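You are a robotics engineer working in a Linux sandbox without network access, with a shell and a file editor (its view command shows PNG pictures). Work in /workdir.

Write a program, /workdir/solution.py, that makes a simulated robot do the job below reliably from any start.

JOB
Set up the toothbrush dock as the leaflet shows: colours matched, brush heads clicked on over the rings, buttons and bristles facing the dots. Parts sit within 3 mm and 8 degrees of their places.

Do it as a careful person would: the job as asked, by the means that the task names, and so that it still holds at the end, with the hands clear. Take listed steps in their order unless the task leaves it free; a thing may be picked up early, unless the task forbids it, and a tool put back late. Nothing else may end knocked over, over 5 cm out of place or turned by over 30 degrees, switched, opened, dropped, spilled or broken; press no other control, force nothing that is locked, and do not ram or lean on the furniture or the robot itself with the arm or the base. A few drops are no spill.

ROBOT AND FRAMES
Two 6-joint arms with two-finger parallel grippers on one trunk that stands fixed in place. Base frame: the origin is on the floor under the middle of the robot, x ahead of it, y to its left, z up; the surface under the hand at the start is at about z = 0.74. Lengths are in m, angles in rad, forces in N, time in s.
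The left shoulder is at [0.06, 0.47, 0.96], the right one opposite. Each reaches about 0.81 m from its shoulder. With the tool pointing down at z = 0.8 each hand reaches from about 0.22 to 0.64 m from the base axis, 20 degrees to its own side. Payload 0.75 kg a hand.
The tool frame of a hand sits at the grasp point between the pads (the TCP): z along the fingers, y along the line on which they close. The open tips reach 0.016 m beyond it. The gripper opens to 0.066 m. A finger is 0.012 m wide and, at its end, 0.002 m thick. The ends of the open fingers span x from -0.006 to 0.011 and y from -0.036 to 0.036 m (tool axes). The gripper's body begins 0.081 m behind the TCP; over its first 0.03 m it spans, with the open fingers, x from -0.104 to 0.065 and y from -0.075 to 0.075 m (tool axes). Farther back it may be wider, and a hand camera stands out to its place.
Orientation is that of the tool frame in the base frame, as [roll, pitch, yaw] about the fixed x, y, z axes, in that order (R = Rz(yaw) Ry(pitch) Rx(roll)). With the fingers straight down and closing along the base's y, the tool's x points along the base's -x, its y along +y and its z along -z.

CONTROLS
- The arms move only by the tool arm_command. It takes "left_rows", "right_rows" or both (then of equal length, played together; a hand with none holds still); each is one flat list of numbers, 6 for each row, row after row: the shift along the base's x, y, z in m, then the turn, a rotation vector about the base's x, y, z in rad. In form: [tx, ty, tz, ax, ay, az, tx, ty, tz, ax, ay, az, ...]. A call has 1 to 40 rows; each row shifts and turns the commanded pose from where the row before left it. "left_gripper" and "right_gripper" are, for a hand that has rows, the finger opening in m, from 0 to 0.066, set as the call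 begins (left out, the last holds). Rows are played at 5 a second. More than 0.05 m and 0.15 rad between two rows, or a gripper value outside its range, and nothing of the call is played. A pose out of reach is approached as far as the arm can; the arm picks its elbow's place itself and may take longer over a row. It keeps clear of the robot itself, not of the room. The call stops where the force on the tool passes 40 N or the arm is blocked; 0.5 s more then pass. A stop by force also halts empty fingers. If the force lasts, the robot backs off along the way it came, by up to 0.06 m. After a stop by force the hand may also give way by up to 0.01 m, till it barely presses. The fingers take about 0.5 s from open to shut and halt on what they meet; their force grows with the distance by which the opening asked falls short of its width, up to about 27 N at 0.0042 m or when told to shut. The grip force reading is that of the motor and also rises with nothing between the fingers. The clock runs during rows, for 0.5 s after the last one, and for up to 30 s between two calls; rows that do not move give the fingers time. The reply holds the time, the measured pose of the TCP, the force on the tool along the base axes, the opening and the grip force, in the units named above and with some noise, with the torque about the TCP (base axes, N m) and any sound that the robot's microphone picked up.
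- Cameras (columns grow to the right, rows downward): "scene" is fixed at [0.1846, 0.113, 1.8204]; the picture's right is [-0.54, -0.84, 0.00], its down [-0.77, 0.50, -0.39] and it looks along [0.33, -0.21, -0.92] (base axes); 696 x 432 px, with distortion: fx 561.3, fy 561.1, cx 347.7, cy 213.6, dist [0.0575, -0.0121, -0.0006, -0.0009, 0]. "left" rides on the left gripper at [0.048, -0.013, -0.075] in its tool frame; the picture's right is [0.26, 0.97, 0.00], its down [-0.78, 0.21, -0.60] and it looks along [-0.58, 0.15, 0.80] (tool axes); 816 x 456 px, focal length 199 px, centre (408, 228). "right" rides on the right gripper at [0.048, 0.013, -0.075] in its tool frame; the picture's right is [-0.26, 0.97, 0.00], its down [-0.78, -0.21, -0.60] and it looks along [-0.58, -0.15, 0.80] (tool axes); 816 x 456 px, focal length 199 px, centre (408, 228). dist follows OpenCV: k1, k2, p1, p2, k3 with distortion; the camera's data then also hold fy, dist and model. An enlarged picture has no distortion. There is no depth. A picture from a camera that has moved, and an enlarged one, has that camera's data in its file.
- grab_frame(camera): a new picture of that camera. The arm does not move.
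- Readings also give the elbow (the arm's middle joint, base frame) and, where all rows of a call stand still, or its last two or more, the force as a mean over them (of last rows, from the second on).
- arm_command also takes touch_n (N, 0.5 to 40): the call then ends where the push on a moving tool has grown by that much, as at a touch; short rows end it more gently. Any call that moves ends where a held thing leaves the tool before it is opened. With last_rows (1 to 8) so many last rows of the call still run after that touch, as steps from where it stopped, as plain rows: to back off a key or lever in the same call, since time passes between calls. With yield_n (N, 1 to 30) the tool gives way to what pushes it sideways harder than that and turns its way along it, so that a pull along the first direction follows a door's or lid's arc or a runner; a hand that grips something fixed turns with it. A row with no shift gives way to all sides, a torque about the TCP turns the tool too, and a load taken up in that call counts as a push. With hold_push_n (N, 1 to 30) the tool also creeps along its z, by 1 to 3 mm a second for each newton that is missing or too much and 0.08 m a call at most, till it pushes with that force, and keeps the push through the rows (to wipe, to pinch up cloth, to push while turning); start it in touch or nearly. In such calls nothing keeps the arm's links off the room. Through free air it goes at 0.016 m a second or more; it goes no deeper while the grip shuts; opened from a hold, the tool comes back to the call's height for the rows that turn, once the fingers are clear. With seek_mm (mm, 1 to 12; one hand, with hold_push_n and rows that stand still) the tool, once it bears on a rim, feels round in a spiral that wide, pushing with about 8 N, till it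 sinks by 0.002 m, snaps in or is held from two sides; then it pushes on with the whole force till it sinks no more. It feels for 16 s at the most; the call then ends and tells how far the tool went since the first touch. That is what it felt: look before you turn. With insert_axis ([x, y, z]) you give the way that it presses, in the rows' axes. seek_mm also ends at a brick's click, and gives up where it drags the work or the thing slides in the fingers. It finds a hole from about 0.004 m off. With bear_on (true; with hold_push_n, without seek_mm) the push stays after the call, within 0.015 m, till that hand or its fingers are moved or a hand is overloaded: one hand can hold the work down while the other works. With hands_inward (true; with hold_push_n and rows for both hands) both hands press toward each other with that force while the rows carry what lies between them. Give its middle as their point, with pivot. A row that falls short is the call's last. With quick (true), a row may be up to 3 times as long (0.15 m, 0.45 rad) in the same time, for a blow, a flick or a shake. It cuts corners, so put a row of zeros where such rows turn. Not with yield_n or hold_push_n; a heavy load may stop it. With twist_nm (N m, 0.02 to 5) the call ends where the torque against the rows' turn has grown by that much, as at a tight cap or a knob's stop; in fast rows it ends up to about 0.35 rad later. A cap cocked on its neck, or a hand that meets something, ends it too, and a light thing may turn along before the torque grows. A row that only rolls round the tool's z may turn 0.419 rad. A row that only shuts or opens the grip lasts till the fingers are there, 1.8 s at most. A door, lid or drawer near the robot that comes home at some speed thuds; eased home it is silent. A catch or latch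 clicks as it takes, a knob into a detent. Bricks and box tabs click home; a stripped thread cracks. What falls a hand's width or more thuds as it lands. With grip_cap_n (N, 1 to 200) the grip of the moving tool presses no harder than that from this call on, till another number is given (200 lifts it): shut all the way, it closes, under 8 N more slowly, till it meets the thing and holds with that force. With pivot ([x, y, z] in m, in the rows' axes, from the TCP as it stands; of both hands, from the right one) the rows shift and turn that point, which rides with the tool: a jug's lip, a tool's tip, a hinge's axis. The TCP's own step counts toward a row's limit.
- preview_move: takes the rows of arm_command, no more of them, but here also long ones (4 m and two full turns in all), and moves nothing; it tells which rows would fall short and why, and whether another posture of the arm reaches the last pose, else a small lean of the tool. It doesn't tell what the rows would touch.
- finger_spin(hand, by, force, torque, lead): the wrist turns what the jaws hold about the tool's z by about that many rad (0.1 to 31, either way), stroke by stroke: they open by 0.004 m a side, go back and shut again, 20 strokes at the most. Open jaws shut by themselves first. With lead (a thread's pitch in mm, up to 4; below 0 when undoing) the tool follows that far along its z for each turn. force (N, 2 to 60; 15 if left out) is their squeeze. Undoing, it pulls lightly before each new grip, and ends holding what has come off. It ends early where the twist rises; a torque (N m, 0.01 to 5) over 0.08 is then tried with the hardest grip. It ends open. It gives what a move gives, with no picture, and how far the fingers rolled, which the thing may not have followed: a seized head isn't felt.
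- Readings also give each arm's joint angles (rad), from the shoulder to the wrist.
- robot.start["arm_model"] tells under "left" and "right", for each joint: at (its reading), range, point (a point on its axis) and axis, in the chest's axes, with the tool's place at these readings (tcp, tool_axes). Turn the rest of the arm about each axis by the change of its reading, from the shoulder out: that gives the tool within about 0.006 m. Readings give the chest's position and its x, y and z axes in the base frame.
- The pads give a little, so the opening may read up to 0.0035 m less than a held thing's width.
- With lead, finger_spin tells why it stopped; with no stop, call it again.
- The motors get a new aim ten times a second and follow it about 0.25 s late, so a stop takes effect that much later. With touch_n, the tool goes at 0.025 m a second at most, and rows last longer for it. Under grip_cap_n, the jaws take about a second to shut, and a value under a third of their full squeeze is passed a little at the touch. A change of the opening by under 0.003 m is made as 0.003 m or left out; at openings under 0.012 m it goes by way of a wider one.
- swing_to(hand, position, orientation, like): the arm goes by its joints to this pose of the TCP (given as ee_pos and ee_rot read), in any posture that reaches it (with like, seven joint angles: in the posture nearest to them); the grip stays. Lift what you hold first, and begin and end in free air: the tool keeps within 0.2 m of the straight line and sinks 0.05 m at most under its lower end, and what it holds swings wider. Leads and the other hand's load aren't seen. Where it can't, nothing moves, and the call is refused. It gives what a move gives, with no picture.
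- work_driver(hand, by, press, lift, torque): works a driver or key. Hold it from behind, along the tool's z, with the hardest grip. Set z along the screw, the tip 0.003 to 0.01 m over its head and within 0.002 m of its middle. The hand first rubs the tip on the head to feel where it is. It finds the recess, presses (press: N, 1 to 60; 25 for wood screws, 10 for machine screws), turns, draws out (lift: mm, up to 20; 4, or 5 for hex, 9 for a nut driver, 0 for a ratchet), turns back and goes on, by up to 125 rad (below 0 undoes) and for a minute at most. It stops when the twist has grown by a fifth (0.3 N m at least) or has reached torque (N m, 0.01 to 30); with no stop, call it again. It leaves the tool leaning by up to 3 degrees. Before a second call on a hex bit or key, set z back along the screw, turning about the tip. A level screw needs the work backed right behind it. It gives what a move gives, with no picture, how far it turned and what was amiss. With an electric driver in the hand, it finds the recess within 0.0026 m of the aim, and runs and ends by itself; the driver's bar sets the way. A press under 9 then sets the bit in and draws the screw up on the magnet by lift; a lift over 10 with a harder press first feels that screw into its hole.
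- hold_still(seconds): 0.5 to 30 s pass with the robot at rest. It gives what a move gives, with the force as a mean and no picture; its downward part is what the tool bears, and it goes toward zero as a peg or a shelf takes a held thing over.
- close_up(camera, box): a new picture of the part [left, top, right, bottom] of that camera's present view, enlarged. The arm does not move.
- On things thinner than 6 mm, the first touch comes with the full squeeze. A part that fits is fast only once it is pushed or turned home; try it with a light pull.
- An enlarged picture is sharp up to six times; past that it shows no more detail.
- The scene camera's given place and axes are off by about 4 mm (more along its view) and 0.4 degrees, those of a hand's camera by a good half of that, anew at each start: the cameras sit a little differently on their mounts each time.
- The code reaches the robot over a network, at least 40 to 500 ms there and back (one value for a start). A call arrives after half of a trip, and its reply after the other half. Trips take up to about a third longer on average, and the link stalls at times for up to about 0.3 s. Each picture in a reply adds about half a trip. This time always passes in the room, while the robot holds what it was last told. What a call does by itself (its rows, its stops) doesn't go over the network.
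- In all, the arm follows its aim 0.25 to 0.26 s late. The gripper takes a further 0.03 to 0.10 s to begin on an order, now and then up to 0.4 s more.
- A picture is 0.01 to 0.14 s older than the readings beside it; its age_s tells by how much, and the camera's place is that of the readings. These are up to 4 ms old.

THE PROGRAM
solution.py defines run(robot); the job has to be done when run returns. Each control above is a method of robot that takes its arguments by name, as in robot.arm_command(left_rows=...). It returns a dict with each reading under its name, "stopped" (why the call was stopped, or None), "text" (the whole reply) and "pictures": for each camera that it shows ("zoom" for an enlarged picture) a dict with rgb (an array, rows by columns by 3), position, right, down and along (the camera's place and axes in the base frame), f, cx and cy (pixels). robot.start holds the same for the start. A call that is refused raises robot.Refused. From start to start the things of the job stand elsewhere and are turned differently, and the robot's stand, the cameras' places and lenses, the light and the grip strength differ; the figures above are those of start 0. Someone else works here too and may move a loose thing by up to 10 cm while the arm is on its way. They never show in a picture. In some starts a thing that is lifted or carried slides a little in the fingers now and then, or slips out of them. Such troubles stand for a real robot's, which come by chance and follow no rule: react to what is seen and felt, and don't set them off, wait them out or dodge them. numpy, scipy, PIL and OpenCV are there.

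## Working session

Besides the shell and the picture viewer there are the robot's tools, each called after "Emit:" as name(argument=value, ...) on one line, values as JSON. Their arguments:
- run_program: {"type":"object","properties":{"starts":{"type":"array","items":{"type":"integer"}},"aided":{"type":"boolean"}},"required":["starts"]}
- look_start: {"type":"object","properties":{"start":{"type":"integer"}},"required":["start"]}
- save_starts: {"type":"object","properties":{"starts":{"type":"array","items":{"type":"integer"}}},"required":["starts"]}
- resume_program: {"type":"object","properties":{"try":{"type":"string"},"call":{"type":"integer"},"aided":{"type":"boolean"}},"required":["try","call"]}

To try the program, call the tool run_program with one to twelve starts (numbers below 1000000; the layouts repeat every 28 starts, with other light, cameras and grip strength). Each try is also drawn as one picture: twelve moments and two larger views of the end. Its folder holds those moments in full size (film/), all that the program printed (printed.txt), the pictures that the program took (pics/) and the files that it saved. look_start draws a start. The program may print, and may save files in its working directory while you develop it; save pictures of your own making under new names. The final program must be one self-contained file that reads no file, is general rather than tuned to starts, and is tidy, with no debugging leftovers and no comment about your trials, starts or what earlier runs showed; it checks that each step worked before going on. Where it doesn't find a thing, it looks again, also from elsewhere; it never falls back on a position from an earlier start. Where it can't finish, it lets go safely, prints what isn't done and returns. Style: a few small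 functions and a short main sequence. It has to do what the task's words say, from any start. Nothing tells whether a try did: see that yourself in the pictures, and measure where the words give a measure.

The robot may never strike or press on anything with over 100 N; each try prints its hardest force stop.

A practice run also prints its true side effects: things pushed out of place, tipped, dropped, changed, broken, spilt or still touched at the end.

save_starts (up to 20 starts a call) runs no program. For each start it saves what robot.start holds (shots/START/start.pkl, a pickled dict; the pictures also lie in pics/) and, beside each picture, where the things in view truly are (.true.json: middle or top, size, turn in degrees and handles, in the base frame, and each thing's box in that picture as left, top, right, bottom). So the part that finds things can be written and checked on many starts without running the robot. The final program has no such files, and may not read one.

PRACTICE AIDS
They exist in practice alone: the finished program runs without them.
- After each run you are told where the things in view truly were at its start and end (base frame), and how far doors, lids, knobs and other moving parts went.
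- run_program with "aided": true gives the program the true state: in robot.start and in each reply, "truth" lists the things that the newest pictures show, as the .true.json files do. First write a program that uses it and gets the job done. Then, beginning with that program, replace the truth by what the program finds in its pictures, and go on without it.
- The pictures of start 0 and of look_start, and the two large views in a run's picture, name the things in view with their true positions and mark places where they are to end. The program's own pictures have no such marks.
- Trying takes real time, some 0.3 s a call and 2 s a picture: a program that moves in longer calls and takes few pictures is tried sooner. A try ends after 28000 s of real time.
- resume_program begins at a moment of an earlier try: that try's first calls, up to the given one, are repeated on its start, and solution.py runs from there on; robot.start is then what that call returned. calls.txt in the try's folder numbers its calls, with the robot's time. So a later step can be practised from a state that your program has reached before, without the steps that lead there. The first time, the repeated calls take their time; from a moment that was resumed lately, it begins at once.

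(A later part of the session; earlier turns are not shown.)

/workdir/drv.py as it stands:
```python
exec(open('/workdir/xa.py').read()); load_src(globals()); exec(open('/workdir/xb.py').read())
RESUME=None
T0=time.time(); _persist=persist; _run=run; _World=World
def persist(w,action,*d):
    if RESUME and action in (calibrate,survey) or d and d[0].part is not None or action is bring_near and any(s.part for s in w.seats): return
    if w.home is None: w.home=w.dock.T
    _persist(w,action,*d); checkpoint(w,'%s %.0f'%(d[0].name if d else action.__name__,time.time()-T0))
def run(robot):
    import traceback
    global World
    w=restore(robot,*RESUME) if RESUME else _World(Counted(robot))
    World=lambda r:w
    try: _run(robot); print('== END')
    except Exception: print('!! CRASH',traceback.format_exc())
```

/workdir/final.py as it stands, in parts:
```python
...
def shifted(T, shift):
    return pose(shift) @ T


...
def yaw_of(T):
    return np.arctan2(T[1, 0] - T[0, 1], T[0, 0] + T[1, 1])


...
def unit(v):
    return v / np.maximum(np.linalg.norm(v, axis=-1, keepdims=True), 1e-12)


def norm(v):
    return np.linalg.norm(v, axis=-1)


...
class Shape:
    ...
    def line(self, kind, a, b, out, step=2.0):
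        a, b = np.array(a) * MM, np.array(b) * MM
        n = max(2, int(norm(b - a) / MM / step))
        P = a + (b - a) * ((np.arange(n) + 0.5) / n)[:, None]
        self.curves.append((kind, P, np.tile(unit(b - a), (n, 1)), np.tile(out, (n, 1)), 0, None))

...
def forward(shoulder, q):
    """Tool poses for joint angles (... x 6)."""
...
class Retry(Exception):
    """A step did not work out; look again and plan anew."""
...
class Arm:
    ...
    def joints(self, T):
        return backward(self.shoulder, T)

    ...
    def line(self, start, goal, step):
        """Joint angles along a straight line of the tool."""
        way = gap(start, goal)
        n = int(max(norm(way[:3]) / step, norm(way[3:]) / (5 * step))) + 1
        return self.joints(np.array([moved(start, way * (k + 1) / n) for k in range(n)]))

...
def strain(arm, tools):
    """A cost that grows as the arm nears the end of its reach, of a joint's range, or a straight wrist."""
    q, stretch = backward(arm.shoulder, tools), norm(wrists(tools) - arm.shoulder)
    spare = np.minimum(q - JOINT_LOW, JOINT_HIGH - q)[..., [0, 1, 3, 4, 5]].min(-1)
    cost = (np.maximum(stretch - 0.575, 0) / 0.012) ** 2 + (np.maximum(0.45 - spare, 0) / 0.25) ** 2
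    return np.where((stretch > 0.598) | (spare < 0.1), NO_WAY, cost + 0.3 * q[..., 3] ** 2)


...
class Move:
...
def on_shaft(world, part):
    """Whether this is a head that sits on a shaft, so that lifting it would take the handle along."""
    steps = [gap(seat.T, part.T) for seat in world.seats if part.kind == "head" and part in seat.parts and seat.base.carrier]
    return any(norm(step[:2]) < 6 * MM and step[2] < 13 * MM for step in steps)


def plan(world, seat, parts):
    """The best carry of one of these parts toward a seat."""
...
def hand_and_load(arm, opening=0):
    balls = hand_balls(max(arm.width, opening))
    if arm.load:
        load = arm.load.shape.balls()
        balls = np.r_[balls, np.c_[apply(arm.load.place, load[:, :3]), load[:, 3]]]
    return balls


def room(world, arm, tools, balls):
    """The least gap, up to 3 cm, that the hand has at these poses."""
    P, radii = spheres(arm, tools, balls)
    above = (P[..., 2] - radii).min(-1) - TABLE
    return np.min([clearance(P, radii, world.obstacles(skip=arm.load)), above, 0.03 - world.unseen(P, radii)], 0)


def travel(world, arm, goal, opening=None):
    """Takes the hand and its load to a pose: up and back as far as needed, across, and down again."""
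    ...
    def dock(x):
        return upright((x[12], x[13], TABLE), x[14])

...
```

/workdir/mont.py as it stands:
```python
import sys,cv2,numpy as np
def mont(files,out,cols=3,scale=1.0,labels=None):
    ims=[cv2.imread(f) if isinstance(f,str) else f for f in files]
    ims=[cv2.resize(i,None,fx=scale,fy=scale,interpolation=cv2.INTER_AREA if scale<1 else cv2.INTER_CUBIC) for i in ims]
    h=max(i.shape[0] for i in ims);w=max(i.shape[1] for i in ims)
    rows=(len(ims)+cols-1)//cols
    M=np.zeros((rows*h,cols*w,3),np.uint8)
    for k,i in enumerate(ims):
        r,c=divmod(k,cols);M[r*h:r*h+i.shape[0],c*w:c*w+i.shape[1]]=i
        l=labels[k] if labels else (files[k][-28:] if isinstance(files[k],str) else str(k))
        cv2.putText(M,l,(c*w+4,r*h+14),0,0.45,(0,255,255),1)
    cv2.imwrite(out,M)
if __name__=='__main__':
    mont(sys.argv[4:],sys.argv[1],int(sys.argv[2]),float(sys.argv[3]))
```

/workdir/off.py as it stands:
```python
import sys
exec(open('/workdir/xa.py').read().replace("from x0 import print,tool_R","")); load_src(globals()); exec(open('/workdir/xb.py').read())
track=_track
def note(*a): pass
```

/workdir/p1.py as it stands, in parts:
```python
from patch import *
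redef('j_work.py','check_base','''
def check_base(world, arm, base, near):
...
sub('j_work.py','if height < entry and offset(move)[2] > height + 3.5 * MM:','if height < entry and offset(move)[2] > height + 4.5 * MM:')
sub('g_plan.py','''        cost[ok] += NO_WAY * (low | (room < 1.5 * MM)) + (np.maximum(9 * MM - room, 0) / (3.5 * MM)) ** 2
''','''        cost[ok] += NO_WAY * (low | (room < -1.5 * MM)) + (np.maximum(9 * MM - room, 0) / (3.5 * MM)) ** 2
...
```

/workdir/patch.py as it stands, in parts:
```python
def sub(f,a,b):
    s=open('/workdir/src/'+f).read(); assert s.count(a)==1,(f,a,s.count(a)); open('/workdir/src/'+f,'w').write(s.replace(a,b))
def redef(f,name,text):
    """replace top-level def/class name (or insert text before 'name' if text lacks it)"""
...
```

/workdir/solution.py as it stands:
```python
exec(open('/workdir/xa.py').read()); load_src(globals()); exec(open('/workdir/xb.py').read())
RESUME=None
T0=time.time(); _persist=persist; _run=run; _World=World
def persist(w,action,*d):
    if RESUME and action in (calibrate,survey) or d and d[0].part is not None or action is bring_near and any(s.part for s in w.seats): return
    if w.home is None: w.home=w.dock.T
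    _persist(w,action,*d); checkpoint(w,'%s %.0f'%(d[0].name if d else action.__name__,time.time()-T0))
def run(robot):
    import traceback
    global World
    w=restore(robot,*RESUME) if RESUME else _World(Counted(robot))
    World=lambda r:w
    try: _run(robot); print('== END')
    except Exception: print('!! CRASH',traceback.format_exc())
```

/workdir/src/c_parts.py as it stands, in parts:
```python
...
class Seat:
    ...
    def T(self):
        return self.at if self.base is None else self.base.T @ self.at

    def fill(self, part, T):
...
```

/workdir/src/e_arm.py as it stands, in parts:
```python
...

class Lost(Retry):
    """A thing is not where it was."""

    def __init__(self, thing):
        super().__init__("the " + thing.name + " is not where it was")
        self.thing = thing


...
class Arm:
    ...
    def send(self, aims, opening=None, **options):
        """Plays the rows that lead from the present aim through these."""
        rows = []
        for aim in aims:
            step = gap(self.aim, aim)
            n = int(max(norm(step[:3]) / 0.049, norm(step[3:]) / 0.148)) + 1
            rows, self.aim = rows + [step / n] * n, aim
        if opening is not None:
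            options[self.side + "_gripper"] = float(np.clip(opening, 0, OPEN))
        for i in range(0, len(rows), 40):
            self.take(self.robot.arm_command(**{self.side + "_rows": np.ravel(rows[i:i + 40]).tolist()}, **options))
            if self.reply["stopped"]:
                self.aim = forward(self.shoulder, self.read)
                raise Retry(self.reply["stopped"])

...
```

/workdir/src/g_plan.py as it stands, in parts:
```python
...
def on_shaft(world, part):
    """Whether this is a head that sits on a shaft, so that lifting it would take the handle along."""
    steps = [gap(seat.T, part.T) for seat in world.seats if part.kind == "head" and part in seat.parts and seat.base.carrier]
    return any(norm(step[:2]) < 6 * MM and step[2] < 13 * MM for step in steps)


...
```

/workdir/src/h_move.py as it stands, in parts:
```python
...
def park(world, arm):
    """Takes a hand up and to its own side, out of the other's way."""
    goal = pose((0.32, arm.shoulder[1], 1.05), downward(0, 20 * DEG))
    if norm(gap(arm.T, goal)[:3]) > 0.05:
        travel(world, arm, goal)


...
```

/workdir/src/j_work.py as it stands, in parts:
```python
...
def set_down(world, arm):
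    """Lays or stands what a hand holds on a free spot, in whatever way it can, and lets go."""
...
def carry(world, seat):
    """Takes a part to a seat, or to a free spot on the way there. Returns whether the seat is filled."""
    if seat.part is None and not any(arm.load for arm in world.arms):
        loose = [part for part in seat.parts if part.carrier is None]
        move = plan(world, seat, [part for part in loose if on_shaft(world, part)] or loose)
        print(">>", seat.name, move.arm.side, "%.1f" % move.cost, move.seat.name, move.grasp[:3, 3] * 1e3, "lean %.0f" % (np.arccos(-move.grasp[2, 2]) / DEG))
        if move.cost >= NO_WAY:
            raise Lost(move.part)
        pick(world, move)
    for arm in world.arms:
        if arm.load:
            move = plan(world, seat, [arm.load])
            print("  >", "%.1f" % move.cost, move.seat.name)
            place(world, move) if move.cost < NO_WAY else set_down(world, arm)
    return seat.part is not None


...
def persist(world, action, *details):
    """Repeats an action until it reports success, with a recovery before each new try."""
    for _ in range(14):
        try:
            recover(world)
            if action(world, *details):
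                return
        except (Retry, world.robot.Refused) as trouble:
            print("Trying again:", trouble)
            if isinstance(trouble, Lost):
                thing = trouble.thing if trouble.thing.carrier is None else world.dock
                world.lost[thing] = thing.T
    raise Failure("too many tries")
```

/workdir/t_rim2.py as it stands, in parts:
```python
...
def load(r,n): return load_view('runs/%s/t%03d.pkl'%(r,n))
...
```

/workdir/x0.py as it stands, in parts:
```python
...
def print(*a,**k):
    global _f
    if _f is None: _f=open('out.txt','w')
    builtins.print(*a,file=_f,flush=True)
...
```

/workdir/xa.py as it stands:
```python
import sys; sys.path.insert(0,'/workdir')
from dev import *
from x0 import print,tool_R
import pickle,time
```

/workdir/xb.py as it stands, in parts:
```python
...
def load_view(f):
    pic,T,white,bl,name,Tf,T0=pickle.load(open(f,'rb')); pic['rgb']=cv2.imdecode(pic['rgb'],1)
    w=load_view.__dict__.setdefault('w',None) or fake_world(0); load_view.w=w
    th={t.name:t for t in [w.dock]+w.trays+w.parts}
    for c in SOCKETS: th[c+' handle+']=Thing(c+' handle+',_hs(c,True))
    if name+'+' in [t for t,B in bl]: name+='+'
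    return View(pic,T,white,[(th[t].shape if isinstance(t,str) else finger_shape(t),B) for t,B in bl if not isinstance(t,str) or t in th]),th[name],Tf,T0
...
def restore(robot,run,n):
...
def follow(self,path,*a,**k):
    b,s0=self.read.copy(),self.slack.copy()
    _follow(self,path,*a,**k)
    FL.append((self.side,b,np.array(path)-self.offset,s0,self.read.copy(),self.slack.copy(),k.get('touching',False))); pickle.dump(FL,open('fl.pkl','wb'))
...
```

```bash
cd /workdir && cat > t_route.py <<'E'
exec(open('off.py').read())
np.set_printoptions(precision=2,suppress=True,linewidth=170)
w=restore(None,'039_start73',661)
LG=pickle.load(open('runs/039_start73/log.pkl','rb'))
i=[k for k,l in enumerate(LG) if l[0]=='right' and l[-1]>25 and k>len(LG)-200]
print(i,len(LG))
view,timer,Tf,T0=load_view('runs/039_start73/t259.pkl')
arm=w.arms[1]
for k in i[:6]:
    print(k,LG[k-1][2],'->',LG[k][1],'got',LG[k][2],LG[k][3])
k=[k for k in i if norm(LG[k][1]-LG[k][2])>.2][0]
arm.read=LG[k-1][2]; arm.width=.0185
t=w.parts[-1]; arm.load=t; t.put(Tf,arm)
print(arm.T[:3,3],t.T[:3,3],w.dock.T[:3,3],yaw_of(w.dock.T)/DEG)
mv=plan(w,w.seats[-1],[t]); print(mv.cost)
def fol(path,*a,**k):
    path=np.r_[[arm.q],path]
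    g=room(w,arm,forward(arm.shoulder,path),hand_and_load(arm))
    for q,x in zip(path,g): print(q,forward(arm.shoulder,q)[:3,3],'%.0f'%(x*1e3))
arm.follow=fol
travel(w,arm,shifted(mv.goal,UP*(mv.seat.depth+.02))@inv(t.place))
E
python3 t_route.py
```

```text
[345, 374, 415, 423, 510, 513, 530] 531
345 [ 0.21  0.63  1.57  0.22  1.16 -2.52] -> [ 0.79  0.45  1.31  0.07  1.15 -0.19] got [ 0.78  0.45  1.3   0.07  1.16 -0.19] [ 2.1   1.1   1.8  -0.11  0.09  0.02]
374 [ 0.29  0.67  1.5   0.25  1.18 -2.43] -> [ 0.87  0.35  1.48  0.03  1.07 -0.05] got [ 0.86  0.35  1.48  0.04  1.07 -0.05] [ 0.4  -0.4   1.7  -0.13  0.08  0.01]
415 [ 0.   -0.56  2.16 -0.03  1.18 -0.  ] -> [ 1.33  0.71  1.27 -0.95  1.16  1.76] got [ 1.34  0.71  1.3  -0.96  1.16  1.77] [-2.4  -6.5   0.6   0.09 -0.03  0.12]
423 [ 1.19  0.87  1.17 -1.06  1.03  1.76] -> [ 0.38  0.9   0.97  0.98  1.22 -1.69] got [ 0.62  0.67  1.09  0.36  1.27 -0.65] [ 2.1   2.1   4.9  -0.23 -0.26  0.  ]
510 [ 0.36  0.91  1.01  1.17  1.24 -1.78] -> [-0.02 -0.58  2.17  0.02  1.21 -0.02] got [ 0.   -0.58  2.17  0.02  1.21 -0.  ] [ 2.3   0.6   1.9   0.07  0.16 -0.02]
513 [ 0.53  0.45  1.28  0.41  1.33 -1.39] -> [ 1.18  0.4   1.41 -0.52  1.3   1.59] got [ 1.19  0.4   1.44 -0.52  1.3   1.59] [-1.7  -4.7  -1.5  -0.14  0.05 -0.06]
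[0.41 0.03 0.85] [0.42 0.03 0.77] [ 0.42 -0.08  0.74] 173.5203394260117
3.9784842045075326
[ 1.21  0.88  1.16 -1.08  1.01  1.78] [0.41 0.03 0.85] 25
[ 1.21  0.84  1.19 -1.07  1.02  1.77] [0.41 0.03 0.87] 30
[ 1.21  0.8   1.21 -1.06  1.02  1.76] [0.41 0.03 0.88] 30
[ 1.21  0.76  1.24 -1.06  1.03  1.74] [0.4  0.02 0.89] 28
[ 1.22  0.72  1.26 -1.05  1.04  1.73] [0.4  0.02 0.91] 29
[ 1.22  0.68  1.28 -1.04  1.06  1.71] [0.4  0.01 0.92] 30
[ 1.22  0.65  1.29 -1.03  1.07  1.69] [0.39 0.01 0.94] 30
[ 1.22  0.61  1.31 -1.02  1.08  1.67] [0.39 0.01 0.95] 30
[ 1.23  0.58  1.31 -1.01  1.1   1.65] [0.39 0.   0.96] 30
[ 1.23  0.55  1.32 -1.    1.11  1.63] [ 0.39 -0.    0.98] 30
[ 1.23  0.52  1.33 -0.99  1.13  1.6 ] [ 0.38 -0.01  0.99] 30
[ 1.2   0.53  1.31 -0.91  1.14  1.48] [ 0.39 -0.02  0.98] 28
[ 1.16  0.54  1.3  -0.84  1.14  1.36] [ 0.4  -0.03  0.97] 15
[ 1.13  0.55  1.28 -0.77  1.15  1.23] [ 0.41 -0.04  0.96] 4
[ 1.09  0.56  1.27 -0.69  1.16  1.11] [ 0.41 -0.04  0.95] -6
[ 1.06  0.57  1.26 -0.62  1.17  0.99] [ 0.42 -0.05  0.94] -7
[ 1.02  0.58  1.24 -0.55  1.17  0.86] [ 0.42 -0.06  0.93] -8
[ 0.99  0.59  1.23 -0.47  1.18  0.74] [ 0.43 -0.07  0.92] -10
[ 0.95  0.61  1.22 -0.4   1.19  0.62] [ 0.43 -0.07  0.91] -11
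[ 0.92  0.62  1.2  -0.33  1.2   0.49] [ 0.44 -0.08  0.91] -12
[ 0.88  0.63  1.19 -0.25  1.21  0.37] [ 0.44 -0.08  0.9 ] -8
[ 0.85  0.64  1.17 -0.18  1.21  0.25] [ 0.44 -0.09  0.9 ] -7
[ 0.81  0.65  1.16 -0.11  1.22  0.12] [ 0.45 -0.09  0.89] -10
[ 0.78  0.66  1.15 -0.03  1.23  0.  ] [ 0.45 -0.09  0.89] -12
[ 0.74  0.67  1.13  0.04  1.24 -0.12] [ 0.46 -0.09  0.89] -12
[ 0.71  0.68  1.12  0.11  1.24 -0.25] [ 0.46 -0.1   0.89] -11
[ 0.67  0.69  1.1   0.19  1.25 -0.37] [ 0.47 -0.1   0.89] -10
[ 0.64  0.71  1.09  0.26  1.26 -0.49] [ 0.47 -0.1   0.89] -10
[ 0.6   0.72  1.08  0.33  1.27 -0.62] [ 0.48 -0.1   0.89] -7
[ 0.57  0.73  1.06  0.41  1.27 -0.74] [ 0.49 -0.11  0.89] 1
[ 0.53  0.74  1.05  0.48  1.28 -0.86] [ 0.5  -0.11  0.9 ] 3
[ 0.5   0.75  1.04  0.55  1.29 -0.99] [ 0.5  -0.11  0.9 ] 3
[ 0.47  0.76  1.02  0.63  1.3  -1.11] [ 0.51 -0.12  0.91] 5
[ 0.43  0.77  1.01  0.7   1.3  -1.23] [ 0.52 -0.12  0.92] 10
[ 0.4   0.78  0.99  0.77  1.31 -1.36] [ 0.53 -0.13  0.92] 17
[ 0.36  0.79  0.98  0.85  1.32 -1.48] [ 0.54 -0.13  0.93] 27
[ 0.33  0.8   0.97  0.92  1.33 -1.6 ] [ 0.56 -0.14  0.94] 30
[ 0.34  0.82  0.97  0.93  1.3  -1.62] [ 0.55 -0.13  0.93] 30
[ 0.35  0.84  0.98  0.93  1.28 -1.63] [ 0.55 -0.12  0.92] 27
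[ 0.37  0.86  0.98  0.94  1.25 -1.64] [ 0.55 -0.12  0.9 ] 22
[ 0.38  0.89  0.98  0.95  1.23 -1.65] [ 0.55 -0.11  0.89] 15
[ 0.39  0.91  0.97  0.95  1.21 -1.66] [ 0.55 -0.1   0.88] 10
```

```bash
cd /workdir && python3 - <<'E'
import json,glob,numpy as np
np.set_printoptions(precision=3,suppress=True)
fs=sorted(glob.glob('runs/038_start61/pics/*.json'))
for f in fs[-62:]:
    d=json.load(open(f)); print(f.split('/')[-1],np.array(d['position']),np.array(d['along']),round(d.get('f',0)))
E
awk '$2>1000' runs/038_start61/calls.txt | awk '{printf "%s:%s:%s ", $1,$2,substr($4,1,1)}'
```

```text
697_zoom.json [ 0.328 -0.106  1.024] [ 0.513  0.572 -0.639] 1042
700_zoom.json [0.212 0.034 0.911] [ 0.812  0.577 -0.087] 680
702_zoom.json [0.245 0.068 0.866] [ 0.81   0.582 -0.066] 508
704_zoom.json [0.258 0.081 0.849] [ 0.815  0.578 -0.037] 483
706_zoom.json [0.268 0.089 0.834] [ 0.811  0.584 -0.025] 421
710_zoom.json [0.267 0.091 0.864] [ 0.809  0.588 -0.014] 380
712_zoom.json [ 0.549 -0.132  0.914] [-0.066  0.998  0.021] 377
713_right.json [ 0.549 -0.132  0.914] [-0.066  0.998  0.022] 199
714_zoom.json [ 0.549 -0.131  0.914] [-0.067  0.998  0.023] 414
715_right.json [ 0.549 -0.131  0.914] [-0.067  0.998  0.023] 199
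721_zoom.json [ 0.556 -0.138  0.916] [-0.061  0.998  0.029] 377
722_right.json [ 0.556 -0.138  0.916] [-0.061  0.998  0.029] 199
723_zoom.json [ 0.556 -0.137  0.916] [-0.061  0.998  0.029] 485
724_right.json [ 0.556 -0.137  0.916] [-0.061  0.998  0.029] 199
731_zoom.json [ 0.556 -0.138  0.916] [-0.059  0.998  0.018] 377
732_right.json [ 0.555 -0.137  0.916] [-0.059  0.998  0.018] 199
733_zoom.json [ 0.555 -0.137  0.916] [-0.059  0.998  0.018] 494
734_right.json [ 0.555 -0.137  0.916] [-0.059  0.998  0.018] 199
740_zoom.json [ 0.56  -0.14   0.919] [-0.042  0.999  0.034] 377
741_right.json [ 0.56  -0.139  0.919] [-0.041  0.999  0.035] 199
742_zoom.json [ 0.559 -0.138  0.919] [-0.043  0.998  0.036] 513
743_right.json [ 0.559 -0.138  0.919] [-0.043  0.998  0.036] 199
749_zoom.json [ 0.558 -0.141  0.919] [-0.052  0.998  0.024] 377
750_right.json [ 0.558 -0.14   0.919] [-0.053  0.998  0.024] 199
751_zoom.json [ 0.558 -0.14   0.919] [-0.053  0.998  0.024] 528
752_right.json [ 0.558 -0.14   0.919] [-0.053  0.998  0.024] 199
758_zoom.json [ 0.558 -0.139  0.917] [-0.052  0.998  0.031] 377
759_right.json [ 0.558 -0.139  0.917] [-0.052  0.998  0.031] 199
760_zoom.json [ 0.558 -0.139  0.917] [-0.053  0.998  0.032] 505
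761_right.json [ 0.558 -0.139  0.917] [-0.053  0.998  0.032] 199
768_zoom.json [ 0.557 -0.139  0.916] [-0.054  0.998  0.027] 377
769_right.json [ 0.557 -0.139  0.916] [-0.055  0.998  0.027] 199
770_zoom.json [ 0.557 -0.138  0.916] [-0.055  0.998  0.026] 504
771_right.json [ 0.557 -0.138  0.916] [-0.055  0.998  0.026] 199
777_zoom.json [ 0.562 -0.145  0.923] [-0.04   0.999  0.025] 377
778_right.json [ 0.562 -0.143  0.922] [-0.041  0.999  0.031] 199
779_zoom.json [ 0.561 -0.142  0.922] [-0.043  0.999  0.032] 567
780_right.json [ 0.561 -0.142  0.922] [-0.043  0.999  0.032] 199
786_zoom.json [ 0.559 -0.142  0.921] [-0.043  0.999  0.031] 377
787_right.json [ 0.559 -0.141  0.92 ] [-0.043  0.999  0.032] 199
788_zoom.json [ 0.558 -0.14   0.92 ] [-0.044  0.999  0.032] 533
789_right.json [ 0.558 -0.14   0.92 ] [-0.044  0.999  0.032] 199
795_zoom.json [ 0.558 -0.14   0.917] [-0.043  0.998  0.037] 377
796_right.json [ 0.558 -0.139  0.917] [-0.043  0.998  0.037] 199
797_zoom.json [ 0.557 -0.139  0.917] [-0.043  0.998  0.037] 502
798_right.json [ 0.557 -0.139  0.916] [-0.043  0.998  0.037] 199
805_zoom.json [ 0.557 -0.14   0.916] [-0.057  0.998  0.024] 377
806_right.json [ 0.558 -0.139  0.916] [-0.057  0.998  0.025] 199
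807_zoom.json [ 0.557 -0.138  0.916] [-0.057  0.998  0.025] 510
808_right.json [ 0.557 -0.138  0.916] [-0.058  0.998  0.025] 199
814_zoom.json [ 0.558 -0.14   0.916] [-0.053  0.998  0.029] 377
815_right.json [ 0.558 -0.139  0.916] [-0.053  0.998  0.029] 199
816_zoom.json [ 0.557 -0.139  0.916] [-0.054  0.998  0.029] 510
817_right.json [ 0.557 -0.139  0.916] [-0.054  0.998  0.03 ] 199
823_zoom.json [ 0.558 -0.139  0.916] [-0.054  0.998  0.032] 377
824_right.json [ 0.558 -0.139  0.916] [-0.053  0.998  0.033] 199
825_zoom.json [ 0.558 -0.138  0.915] [-0.054  0.998  0.033] 502
826_right.json [ 0.558 -0.138  0.915] [-0.054  0.998  0.033] 199
832_zoom.json [ 0.558 -0.14   0.916] [-0.055  0.998  0.026] 377
833_right.json [ 0.558 -0.14   0.916] [-0.054  0.998  0.026] 199
834_zoom.json [ 0.558 -0.139  0.916] [-0.055  0.998  0.026] 520
835_right.json [ 0.558 -0.139  0.916] [-0.055  0.998  0.026] 199
666:1002.9:a 667:1003.0:c 668:1003.5:g 669:1005.4:c 670:1006.0:g 671:1008.6:a 672:1010.6:a 673:1011.5:a 674:1013.8:a 675:1017.5:a 676:1017.6:c 677:1018.2:g 678:1020.1:c 679:1020.7:g 680:1023.3:a 681:1025.4:a 682:1026.3:a 683:1028.6:a 684:1032.2:a 685:1032.4:c 686:1033.0:g 687:1035.1:c 688:1035.5:g 689:1038.0:a 690:1040.5:a 691:1041.4:a 692:1043.7:a 693:1047.3:a 694:1047.5:c 695:1048.0:g 696:1049.9:c 697:1050.4:g 698:1052.9:a 699:1055.2:a 700:1056.2:a 701:1058.5:a 702:1062.0:a 703:1062.2:c 704:1062.7:g 705:1064.6:c 706:1065.1:g 707:1067.6:a 708:1069.4:a 709:1070.3:a 710:1072.6:a 711:1076.2:a 712:1076.4:c 713:1077.0:g 714:1078.9:c 715:1079.4:g 716:1082.0:a 717:1084.0:a 718:1084.9:a 719:1087.2:a 720:1090.8:a 721:1091.0:c 722:1091.5:g 723:1093.4:c 724:1093.9:g 725:1096.4:a 726:1098.8:a 727:1099.7:a 728:1102.0:a 729:1105.7:a 730:1105.8:c 731:1106.4:g 732:1108.2:c 733:1108.6:g 734:1111.1:a 735:1113.2:a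 736:1114.1:a 737:1116.4:a 738:1120.0:a 739:1120.2:c 740:1120.7:g 741:1122.8:c 742:1123.2:g 743:1125.8:a 744:1128.1:a 745:1129.0:a 746:1131.3:a 747:1134.9:a 748:1135.1:c 749:1135.7:g 750:1137.4:c 751:1138.0:g 752:1140.6:a 753:1142.4:a 754:1143.3:a 755:1145.6:a 756:1149.2:a 757:1149.4:c 758:1149.9:g 759:1152.0:c 760:1152.5:g 761:1155.0:a 762:1157.1:a 763:1158.0:a 764:1160.3:a 765:1163.9:a 766:1164.1:c 767:1164.6:g 768:1166.4:c 769:1166.9:g 770:1169.5:a 771:1171.2:a 772:1172.1:a 773:1174.4:a 774:1178.0:a 775:1178.2:c 776:1178.8:g 777:1180.6:c 778:1181.1:g 779:1183.6:a 780:1185.4:a 781:1193.7:a 782:1196.6:a 783:1197.5:a 784:1198.6:a 785:1200.7:a 786:1208.0:a 
```

```bash
cd /workdir && P=runs/038_start61/pics; python3 mont.py v/a.png 2 0.8 $P/710_zoom.png $P/713_right.png $P/722_right.png $P/835_right.png
```

```text
(no output)
```

View /workdir/v/a.png

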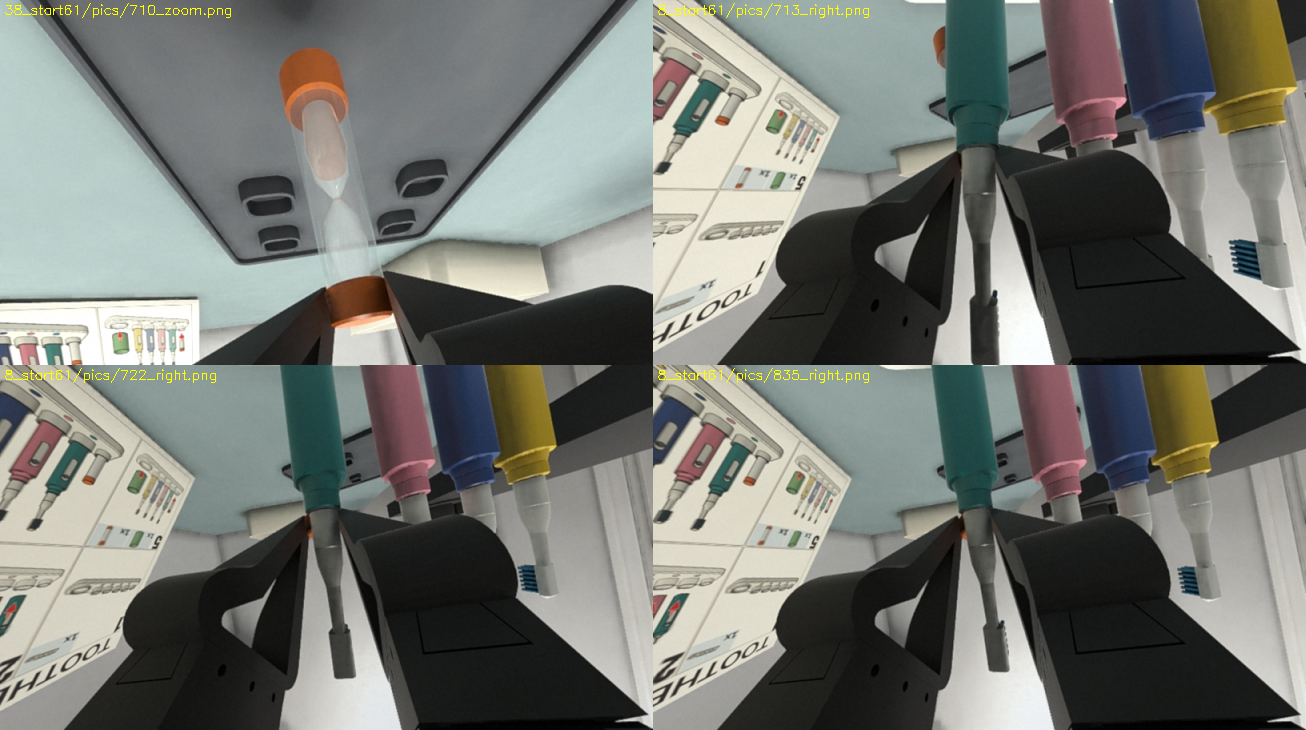

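```bash
cd /workdir && cat patch.py && python3 - <<'E'
from patch import *
redef('h_move.py','travel','''def arch(q, r, lift):
    """A way between two postures, in half rows, on which the shoulder lifts the arm by up to this angle."""
    rise = np.eye(6)[1] * lift
    rows = int(((np.abs(r - q) + np.pi * rise) / JOINT_STEP).max()) + 2
    share = np.linspace(0, 1, 2 * rows + 1)[:, None]
    return q + (r - q) * share - rise * np.sin(np.pi * share) ** 0.8


def travel(world, arm, goal, opening=None):
    """Takes the hand and its load to a pose: up and back as far as needed, across or over, and down again."""
    balls = hand_and_load(arm, opening or 0)

    def gaps(path):
        return room(world, arm, forward(arm.shoulder, path), balls)

    def ways_out(T):
        """Straight ways from T to places with more room, each with its cost and the room at its end."""
        home = unit((arm.shoulder - T[:3, 3]) * [1, 1, 0])
        for up in (0, 0.03, 0.06, 0.1, 0.14, 0.19):
            for back in (0 * UP, -0.05 * T[:3, 2], 0.05 * home, 0.11 * home):
                shift = UP * up + back
                if not shift.any() or strain(arm, shifted(T, shift)) < NO_WAY:
                    path = np.r_[[arm.joints(T)], arm.line(T, shifted(T, shift), 0.016)]
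                    free = gaps(path)
                    yield norm(shift) + 60 * max(min(free[0], 0.012) - MM - free.min(), 0), path, free[-1]

    outs, ins = list(ways_out(arm.T)), list(ways_out(goal))
    ways = [(a[0] + b[0] + 0.4 * lift, min(a[2], b[2], 0.025), a[1], b[1], lift) for a in outs for b in ins for lift in (0, 0.15, 0.3, 0.45)]
    best, route = np.inf, None
    for cost, ends, away, into, lift in sorted(ways, key=lambda way: way[0] - 20 * way[1]):
        if cost - 20 * ends >= best:
            break
        across = arch(away[-1], into[-1], lift)
        free = min(gaps(across).min(), ends)
        if free > min(ends - 2 * MM, 0.012) and cost - 20 * free < best:
            best, route = cost - 20 * free, np.r_[away[1:], across[2::2], into[-2::-1]]
            info = cost, ends * 1e3, free * 1e3, lift
    if route is None:
        raise Retry("the " + arm.side + " hand has no free way")
    print("  route %.2f ends %.0f free %.0f lift %.2f" % info)
    arm.follow(route, opening)
''')
E
time python3 t_route.py | tail -52
```

```text
def sub(f,a,b):
    s=open('/workdir/src/'+f).read(); assert s.count(a)==1,(f,a,s.count(a)); open('/workdir/src/'+f,'w').write(s.replace(a,b))
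def redef(f,name,text):
    """replace top-level def/class name (or insert text before 'name' if text lacks it)"""
    import re
    s=open('/workdir/src/'+f).read()
    m=re.search(r'^(def|class) '+name+r'\b.*?(?=^\S|\Z)',s,re.S|re.M)
    m=re.search(r'^(?:def|class) '+name+r'\b[^\n]*\n(?:(?:[ \t][^\n]*)?\n)*',s+'\n',re.M)
    assert m,name
    new=s[:m.start()]+(text.strip('\n')+'\n\n\n' if text.strip() else '')+s[m.end():]
    open('/workdir/src/'+f,'w').write(new.rstrip('\n')+'\n')
[345, 374, 415, 423, 510, 513, 530] 531
345 [ 0.21  0.63  1.57  0.22  1.16 -2.52] -> [ 0.79  0.45  1.31  0.07  1.15 -0.19] got [ 0.78  0.45  1.3   0.07  1.16 -0.19] [ 2.1   1.1   1.8  -0.11  0.09  0.02]
374 [ 0.29  0.67  1.5   0.25  1.18 -2.43] -> [ 0.87  0.35  1.48  0.03  1.07 -0.05] got [ 0.86  0.35  1.48  0.04  1.07 -0.05] [ 0.4  -0.4   1.7  -0.13  0.08  0.01]
415 [ 0.   -0.56  2.16 -0.03  1.18 -0.  ] -> [ 1.33  0.71  1.27 -0.95  1.16  1.76] got [ 1.34  0.71  1.3  -0.96  1.16  1.77] [-2.4  -6.5   0.6   0.09 -0.03  0.12]
423 [ 1.19  0.87  1.17 -1.06  1.03  1.76] -> [ 0.38  0.9   0.97  0.98  1.22 -1.69] got [ 0.62  0.67  1.09  0.36  1.27 -0.65] [ 2.1   2.1   4.9  -0.23 -0.26  0.  ]
510 [ 0.36  0.91  1.01  1.17  1.24 -1.78] -> [-0.02 -0.58  2.17  0.02  1.21 -0.02] got [ 0.   -0.58  2.17  0.02  1.21 -0.  ] [ 2.3   0.6   1.9   0.07  0.16 -0.02]
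513 [ 0.53  0.45  1.28  0.41  1.33 -1.39] -> [ 1.18  0.4   1.41 -0.52  1.3   1.59] got [ 1.19  0.4   1.44 -0.52  1.3   1.59] [-1.7  -4.7  -1.5  -0.14  0.05 -0.06]
[0.41 0.03 0.85] [0.42 0.03 0.77] [ 0.42 -0.08  0.74] 173.5203394260117
3.9784842045075326
  route 0.38 ends 25 free 25 lift 0.45
[ 1.21  0.88  1.16 -1.08  1.01  1.78] [0.41 0.03 0.85] 25
[ 1.21  0.85  1.15 -1.06  1.02  1.75] [0.41 0.03 0.87] 30
[ 1.21  0.83  1.15 -1.05  1.04  1.72] [0.41 0.03 0.88] 30
[ 1.21  0.81  1.14 -1.03  1.06  1.68] [0.41 0.03 0.9 ] 30
[ 1.21  0.79  1.12 -1.01  1.07  1.65] [0.41 0.03 0.91] 30
[ 1.17  0.7   1.11 -0.94  1.09  1.53] [0.42 0.02 0.96] 30
[ 1.14  0.64  1.1  -0.86  1.1   1.4 ] [0.43 0.01 0.99] 30
[ 1.1   0.58  1.08 -0.79  1.12  1.28] [ 0.44 -0.    1.02] 30
[ 1.07  0.53  1.07 -0.71  1.13  1.16] [ 0.45 -0.02  1.04] 30
[ 1.03  0.49  1.06 -0.63  1.15  1.03] [ 0.45 -0.03  1.06] 30
[ 1.    0.45  1.04 -0.56  1.17  0.91] [ 0.45 -0.04  1.08] 30
[ 0.96  0.42  1.03 -0.48  1.18  0.79] [ 0.46 -0.05  1.09] 30
[ 0.93  0.39  1.02 -0.4   1.2   0.66] [ 0.46 -0.06  1.11] 30
[ 0.89  0.36  1.01 -0.33  1.21  0.54] [ 0.46 -0.07  1.12] 30
[ 0.85  0.35  0.99 -0.25  1.23  0.41] [ 0.46 -0.08  1.13] 30
[ 0.82  0.33  0.98 -0.18  1.24  0.29] [ 0.46 -0.09  1.14] 30
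[ 0.78  0.33  0.97 -0.1   1.26  0.17] [ 0.46 -0.09  1.14] 30
[ 0.75  0.33  0.95 -0.02  1.27  0.04] [ 0.47 -0.1   1.14] 30
[ 0.71  0.33  0.94  0.05  1.29 -0.08] [ 0.47 -0.1   1.15] 30
[ 0.68  0.34  0.93  0.13  1.3  -0.2 ] [ 0.47 -0.11  1.14] 30
[ 0.64  0.36  0.91  0.2   1.32 -0.33] [ 0.48 -0.11  1.14] 30
[ 0.61  0.38  0.9   0.28  1.33 -0.45] [ 0.48 -0.11  1.14] 30
[ 0.57  0.41  0.89  0.36  1.35 -0.58] [ 0.49 -0.11  1.13] 30
[ 0.54  0.44  0.87  0.43  1.36 -0.7 ] [ 0.5  -0.11  1.12] 30
[ 0.5   0.48  0.86  0.51  1.38 -0.82] [ 0.5  -0.12  1.11] 30
[ 0.47  0.52  0.85  0.59  1.39 -0.95] [ 0.51 -0.12  1.1 ] 30
[ 0.43  0.57  0.84  0.66  1.41 -1.07] [ 0.52 -0.12  1.08] 30
[ 0.4   0.62  0.82  0.74  1.42 -1.19] [ 0.53 -0.13  1.06] 30
[ 0.36  0.68  0.81  0.81  1.44 -1.32] [ 0.54 -0.13  1.04] 30
[ 0.33  0.77  0.8   0.89  1.45 -1.44] [ 0.56 -0.14  1.01] 30
[ 0.33  0.77  0.84  0.89  1.42 -1.47] [ 0.56 -0.14  1.  ] 30
[ 0.34  0.78  0.87  0.9   1.39 -1.5 ] [ 0.55 -0.13  0.98] 30
[ 0.35  0.79  0.9   0.91  1.36 -1.53] [ 0.55 -0.13  0.97] 30
[ 0.36  0.81  0.92  0.91  1.33 -1.55] [ 0.55 -0.12  0.95] 25
[ 0.36  0.82  0.94  0.92  1.3  -1.57] [ 0.55 -0.12  0.94] 23
[ 0.37  0.84  0.95  0.93  1.28 -1.6 ] [ 0.55 -0.11  0.92] 21
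[ 0.38  0.86  0.96  0.94  1.25 -1.62] [ 0.55 -0.11  0.91] 19
[ 0.39  0.89  0.97  0.94  1.23 -1.64] [ 0.55 -0.11  0.89] 15
[ 0.39  0.91  0.97  0.95  1.21 -1.66] [ 0.55 -0.1   0.88] 10
real	0m4.181s
user	0m4.207s
sys	0m0.112s
```

```bash
cd /workdir && python3 - <<'E'
from patch import *
sub('h_move.py',"rise * np.sin(np.pi * share) ** 0.8","rise * np.sin(np.pi * share)")
sub('e_arm.py','''class Lost(Retry):''','''class Bump(Retry):
    """The hand has met something, which may have been pushed away."""


class Lost(Retry):''')
sub('e_arm.py','''raise Retry(self.reply["stopped"])''','''raise (Bump if "force" in self.reply["stopped"] else Retry)(self.reply["stopped"])''')
sub('j_work.py','''    for arm in world.arms:
        park(world, arm)
    world.high''','''    for arm in world.arms:
        if arm.load and on_shaft(world, arm.load):
            set_down(world, arm)
        park(world, arm)
    world.high''')
sub('j_work.py','''            if isinstance(trouble, Lost):
                thing = trouble.thing if trouble.thing.carrier is None else world.dock
                world.lost[thing] = thing.T
''','''            thing = trouble.thing if isinstance(trouble, Lost) and trouble.thing.carrier is None else world.dock
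            if isinstance(trouble, (Lost, Bump)) and thing.T is not None:
                world.lost[thing] = thing.T
''')
E
cat src/i_find.py; grep -h "stopped" runs/0[23]*/out.txt | grep -o "stopped in[^(]*([^)]*): .\{30\}\|the arm.\{30\}" | sed 's/row [0-9]*//' | sort | uniq -c | sort -rn | head
```

```text
# ---------------------------------------------------------------- finding things

POSTS = [(0.46, 0.0), (0.48, -0.36), (0.5, 0.26), (0.6, -0.36), (0.36, -0.2), (0.36, 0.16), (0.5, 0.48), (0.5, -0.16),
         (0.62, 0.2), (0.36, -0.5), (0.66, -0.14), (0.68, -0.5), (0.36, 0.44), (0.7, 0.05)]
COARSE = (12, 8, 5, 3, 2)
ABSENT, LIKELY, SURE = range(3)


def pixels(view, shape, T, length):
    return length * view.f[0] / norm(apply(T, shape.middle) - view.eye)


def spread_of(shift, height, tilt, yaw):
    return np.array([shift * MM, shift * MM, height * MM, tilt, tilt, yaw])


def track(view, thing, reach, spread, others=()):
    """Finds a thing again within reach (mm) of its pose, or near other poses. Returns its pose and the share of its edges found."""
    shape, T = thing.shape, thing.T
    start = best_shift(view, shape, T, max(pixels(view, shape, T, reach * MM), 4))
    found = [fit(view, shape, T, spread, COARSE[2:])] + [fit(view, shape, first, spread, COARSE, T) for first in (start, T)]
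    found += [fit(view, shape, other, spread, (18,) + COARSE) for other in others]
    scores = [support(view, shape, placed) @ [2, -1] - 4 * (k > 0) - 10 * (k > 2) for k, placed in enumerate(found)]
    T = found[np.argmax(scores)]
    return T, share(view, shape, T)


def best_of(view, shape, starts, spread):
    """The best fit from some first guesses, and by how many edge points it beats those that are turned otherwise."""
    found = [fit(view, shape, T, spread, (18,) + COARSE) for T in starts]
    scores = np.array([support(view, shape, placed) @ [2, -1] for placed in found])
    best = found[scores.argmax()]
    others = [score for score, placed in zip(scores, found) if norm(gap(best, placed)[3:]) > 30 * DEG]
    return best, scores.max() - max(others, default=0)


def rolls(T, pivot=(0, 0, 0)):
    """The pose T in eight turns about a line along its axis."""
    return [T @ pose(pivot) @ turn @ inv(pose(pivot)) for turn in standing(8)]


def faced(view, handle, T, belief):
    """The pose T of a handle or its half turn, whichever has the button where the picture shows it, or else where it was believed to be.

    Also returns whether the picture tells."""
    eye = apply(inv(T), view.eye)
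    side = np.sign(eye[1])
    panel = np.array([(x, side * 11.3, z) for x in (-2, 0, 2) for z in range(58, 100, 3)]) * MM
    shown = view.shows(apply(T, panel), skip=handle.shape) & (side * unit(eye - panel)[:, 1] > 0.15)
    plain = sample(view.plane(*handle.shape.tints), view.project(apply(T, panel))[None])[0] > 0.15
    vote = side * np.mean(shown * np.where(plain, 1, -1))
    return T @ upright(0 * UP, np.pi * (vote + 0.5 * T[:3, 1] @ belief[:3, 1] < 0)), abs(vote) > 0.6


def mistakes(thing, T):
    """The poses that can be taken for T from afar."""
    if thing.kind == "tray":
        steps = np.arange(-2, 3) * 0.025
        return [T @ upright((x, y, 0), yaw) for x in steps for y in steps for yaw in (0, np.pi / 2)]
    return rolls(T, thing.shape.heart) if thing.keyed else [T]


def slid(view, shape, T, reach):
    """The pose T, moved on its level by up to about reach (m) to where its outline matches best."""
    middle = apply(T, shape.middle)
    seen_at = apply(best_shift(view, shape, T, pixels(view, shape, T, reach)), shape.middle)
    return shifted(T, view.at_height(view.project(seen_at), middle[2]) - middle)


def close_view(world, arm, thing, poses):
    """A close-up that holds a thing in all these poses."""
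    thing.put(poses[0])
    view = world.look(arm, np.concatenate([apply(T, thing.shape.points(0.015)) for T in poses]))
    thing.put(None)
    return view


def heading(world, arm, thing, T):
    """Finds the way in which a lying thing points."""
    heart = pose(apply(T, thing.shape.heart))
    turned = [heart @ turn @ inv(heart) @ T for turn in standing(24)]
    view = close_view(world, arm, thing, turned)
    return best_of(view, thing.shape, [slid(view, thing.shape, T, 0.012) for T in turned], spread_of(10, 6, 0.2, 0.2))[0]


def examine(world, arm, thing, T, rough=False):
    """Checks a pose in a close-up. Returns the refined pose and how sure it is."""
    shape, belief = thing.shape, T
    view = close_view(world, arm, thing, [T])
    spread = spread_of(20, 20, 0.08, 0.1) if rough else spread_of(10, 4, 0.02 if tilt_of(T) < 0.2 else 0.2, 0.3)
    if thing.kind == "tray":
        spread = spread_of(10, 0.5, 0.01, 0.3)
    if thing.kind == "handle" and tilt_of(T) < 0.2:
        view.blockers.append((stand_shape(60, 60, 1, 14), T))
    T, lead = best_of(view, shape, [slid(view, shape, start, 0.014) for start in mistakes(thing, T)], spread)
    if thing.keyed and colour_score(view, shape, T) > 0.1:
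        T, lead = best_of(view, shape, rolls(T), spread)
    T, turn_known = faced(view, thing, T, belief) if thing.kind == "handle" else (T, lead > 15 or not thing.keyed)
    seen, due = support(view, shape, T)
    whole = min(len(shape.edges(apply(inv(T), view.eye))[1]), 560)
    likely = seen > 0.5 * due and seen > 0.3 * whole and colour_score(view, shape, T) > 0.15
    sure = likely and seen > 0.62 * due and seen > 0.5 * whole and turn_known
    note(view, thing, T, seen, due, whole, int(likely) + int(sure), lead)
    return T, SURE if sure else LIKELY if likely else ABSENT


def note(*a):
    pass


def unexplained(world, arm, view, thing):
    """A mask of the pixels that are not taken up by the fingers or by known things which look like this one."""
    groups = [apply(part.T, part.shape.points(3 * MM)) for part in world.parts if part.T is not None]
    if thing.kind == "tray":
        groups += [apply(tray.T, tray.shape.points()) for tray in world.trays if tray.T is not None]
    if world.dock.T is not None and thing is not world.dock:
        groups += [apply(world.dock.T, np.array(circle(9, 22, 8, (x, -26))) * MM) for x in SOCKETS.values()]
    free = np.ones(view.size[::-1], np.float32)
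    for points in groups + [apply(arm.T, corners) for corners in finger_shape(arm.width).corners]:
        if apply(inv(view.T), points)[:, 2].min() > 0.005:
            cv2.fillConvexPoly(free, cv2.convexHull(np.clip(view.project(points), -2000, 3000).astype(np.int32)), 0)
    free[[0, -1]] = free[:, [0, -1]] = 0
    return free


def offers(world, arm, view, things, fallen):
    """Where in a wide view these things may be, standing and maybe lying: (score, name, pose), likeliest first."""
    found = []
    for thing in {thing.name: thing for thing in things}.values():
        free, count = unexplained(world, arm, view, thing), 1 + sum(other.name == thing.name for other in things)
        for lies in (False, True)[:1 + fallen]:
            stances = [T for T in thing.stances if (tilt_of(T) > 0.5) == lies]
            found += [(score - 0.1 * lies, thing.name, T) for score, T in (proposals(view, thing.shape, stances, free, count) if stances else ())]
    return sorted(found, key=lambda offer: -offer[0])


def identify(world, arm, view, things, least, fallen=False, rough=False):
    """Places those of the things that a wide view and its close-ups show. Returns the ones that are not sure yet."""
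    doubtful = []
    for _, name, T in offers(world, arm, view, things, fallen):
        thing = next((thing for thing in things if thing.name == name and thing.T is None), None)
        if thing is None or colour_score(view, thing.shape, T, unexplained(world, arm, view, thing)) < least:
            continue
        if thing in world.parts:
            heart = apply(T, thing.shape.heart)
            T = shifted(T, view.at_height(view.project(heart), heart[2] + world.floor(heart) - TABLE) - heart)
        T, grade = examine(world, arm, thing, heading(world, arm, thing, T) if tilt_of(T) > 0.5 else T, rough)
        twins, apart = [other for other in world.things if other.kind == thing.kind], 0.2 if thing.kind == "tray" else 0.012
        if grade and all(norm(apply(other.T, thing.shape.middle) - apply(T, thing.shape.middle)) > apart for other in twins):
            thing.put(T)
            doubtful += [thing] * (grade == LIKELY)
    return doubtful


def confirm(world, thing, rough=False):
    """Looks at a thing from near by, and from more sides if need be. It counts as not found if the doubt remains."""
    T, votes = thing.T, 0
    for turn in (0, 1, -1):
        arm = peer(world, world.arms, apply(T, thing.shape.middle), 0.22 if thing in world.parts else 0.3, turn, 0.45)
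        seen_at, grade = examine(world, arm, thing, T, rough)
        T, votes = seen_at if grade else T, votes + grade
        thing.put(T)
        if grade == SURE:
            return
    if votes < 2:
        thing.put(None)


def search(world, things, near=None, rough=False):
    """Looks from one place after another, then from other sides and for fainter signs, until these things are found."""
    posts = [np.array([*post, TABLE]) for post in POSTS]
    if near is not None:
        near = np.array([*near[:2], TABLE])
        posts = sorted(posts + [near], key=lambda post: norm(post - near))
    world.surveying = True
    for count, (turn, post) in enumerate((turn, post) for turn in (0, 0.9, -0.9) for post in posts):
        missing = [thing for thing in things if thing.T is None and (thing.kind != "tray" or turn == 0)]
        if missing:
            arm = peer(world, world.arms, post, 0.3 - 0.04 * abs(turn), turn)
            wary = near is not None or count > 2
            for thing in identify(world, arm, world.look(arm), missing, 0.14 if turn else 0.22 if wary else 0.35, wary, rough):
                confirm(world, thing, rough)
    world.surveying = False
    for thing in things:
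        if thing.T is None and thing.kind != "tray":
            raise Failure("the " + thing.name + " was not found")
        if thing.T is not None and not rough:
            floor = world.floor(thing.T[:3, 3]) if thing in world.parts else TABLE
            if thing not in world.parts or (tilt_of(thing.T) < 0.1 and abs(thing.T[2, 3] - floor) < 0.008):
                thing.put(upright((*thing.T[:2, 3], floor), yaw_of(thing.T)))


def survey(world):
    """Finds the trays and all parts, and notes the holders and pegs in which parts stand."""
    search(world, world.parts + world.trays)
    for part in world.parts:
        if part.kind in STANDS and tilt_of(part.T) < 0.2 and world.floor(part.T[:3, 3]) > TABLE:
            world.stands.append(Thing(part.kind + " stand", stand_shape(*STANDS[part.kind])))
            world.stands[-1].put(part.T)
    world.home = world.dock.T
    return True


# ---------------------------------------------------------------- calibration

def calibrate_mount(world, arm):
    """Corrects the camera's place on the hand by where it sees the open fingers."""
    fingers = finger_shape(arm.width)
    fingers.solids = []
    view = world.look(arm, apply(arm.T, [(5 * MM, y, z) for y in (-0.047, 0.047) for z in (0.018, -0.02)]))
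    view.blockers = []
    starts = [best_shift(view, fingers, shifted(arm.T, view.T[:3, 2] * depth * MM), 60) for depth in range(-9, 10, 3)]
    found = [fit(view, fingers, T, spread_of(4, 4, 0.004, 0.004), (18,) + COARSE, arm.T) for T in starts]
    T = max(found, key=lambda T: share(view, fingers, T))
    print("mount", arm.side, share(view, fingers, T), gap(arm.T, T) * 1e3)
    if share(view, fingers, T) > 0.78:
        arm.mount = inv(T) @ view.T


def solve_offsets(world, sights):
    """Sets the joint offsets and the dock's pose that best explain all sights of it."""
    def dock(x):
        return upright((x[12], x[13], TABLE), x[14])

    def misses(x):
        offsets = dict(zip(world.arms, (x[:6], x[6:12])))
        return np.array([gap(forward(arm.shoulder, read + offsets[arm]) @ arm.mount @ seen, dock(x)) for arm, read, seen in sights])

    first = np.r_[world.arms[0].offset, world.arms[1].offset, world.dock.T[:2, 3], yaw_of(world.dock.T)]
    x = least_squares(lambda x: np.r_[(misses(x) / spread_of(2.5, 2.5, 0.008, 0.008)).ravel(), x[:12] / 0.03], first).x
    world.arms[0].offset, world.arms[1].offset = x[:6], x[6:12]
    world.dock.put(dock(x))
    print("calib miss", norm(misses(x)[:, :3]).max() * 1e3)


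def calibrate(world):
    """Finds the dock, and learns the true joint angles and the colour cast from views of it by both hands."""
    dock, sights = world.dock, []
    for arm in world.arms:
        calibrate_mount(world, arm)
    search(world, [dock], rough=True)
    world.surveying = True
    for arm in world.arms[::-1]:
        for turn, lean, distance in ((0, 0, 0.3), (0.9, 0.3, 0.27), (0, 0.7, 0.33), (-0.9, 0.3, 0.27), (0, 0.2, 0.4), (0.4, 0, 0.25)):
            peer(world, [arm], dock.T[:3, 3], distance, turn, lean)
            if arm.mount is arm.given_mount:
                calibrate_mount(world, arm)
            view, last = world.look(arm), dock.T
            dock.put(None)
            T = None if identify(world, arm, view, [dock], 0.14, rough=True) else dock.T
            dock.put(last)
            if T is not None:
                plate = apply(T, np.array([(x, y, 20) for x in range(-130, 131, 4) for y in range(-42, 43, 4)]) * MM)
                world.white[arm] = white_of(sample(view.rgb, view.project(plate[view.shows(plate, skip=dock.shape)])[None]) * world.white[arm])
                sights.append((arm, arm.read, inv(view.T) @ T))
                solve_offsets(world, sights)
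    return len({arm for arm, _, _ in sights}) == 2
     17 stopped in  (right hand): the force on the tool passed i
      3 stopped in  (right hand): the held thing left the tool; 
      3 stopped in  (left hand): the held thing left the tool; 
```

```bash
cd /workdir && python3 - <<'E'
from patch import *
sub('c_parts.py','''        return self.at if self.base is None else self.base.T @ self.at
''','''        if self.base is None:
            return self.at
        return None if self.base.T is None else self.base.T @ self.at
''')
sub('g_plan.py','''    steps = [gap(seat.T, part.T) for seat in world.seats if part.kind == "head" and part in seat.parts and seat.base.carrier]
''','''    shafts = [seat.T for seat in world.seats if part.kind == "head" and part in seat.parts and seat.base.carrier]
    steps = [gap(T, part.T) for T in shafts if T is not None]
''')
E
cp drv.py solution.py
```

```text
(no output)
```

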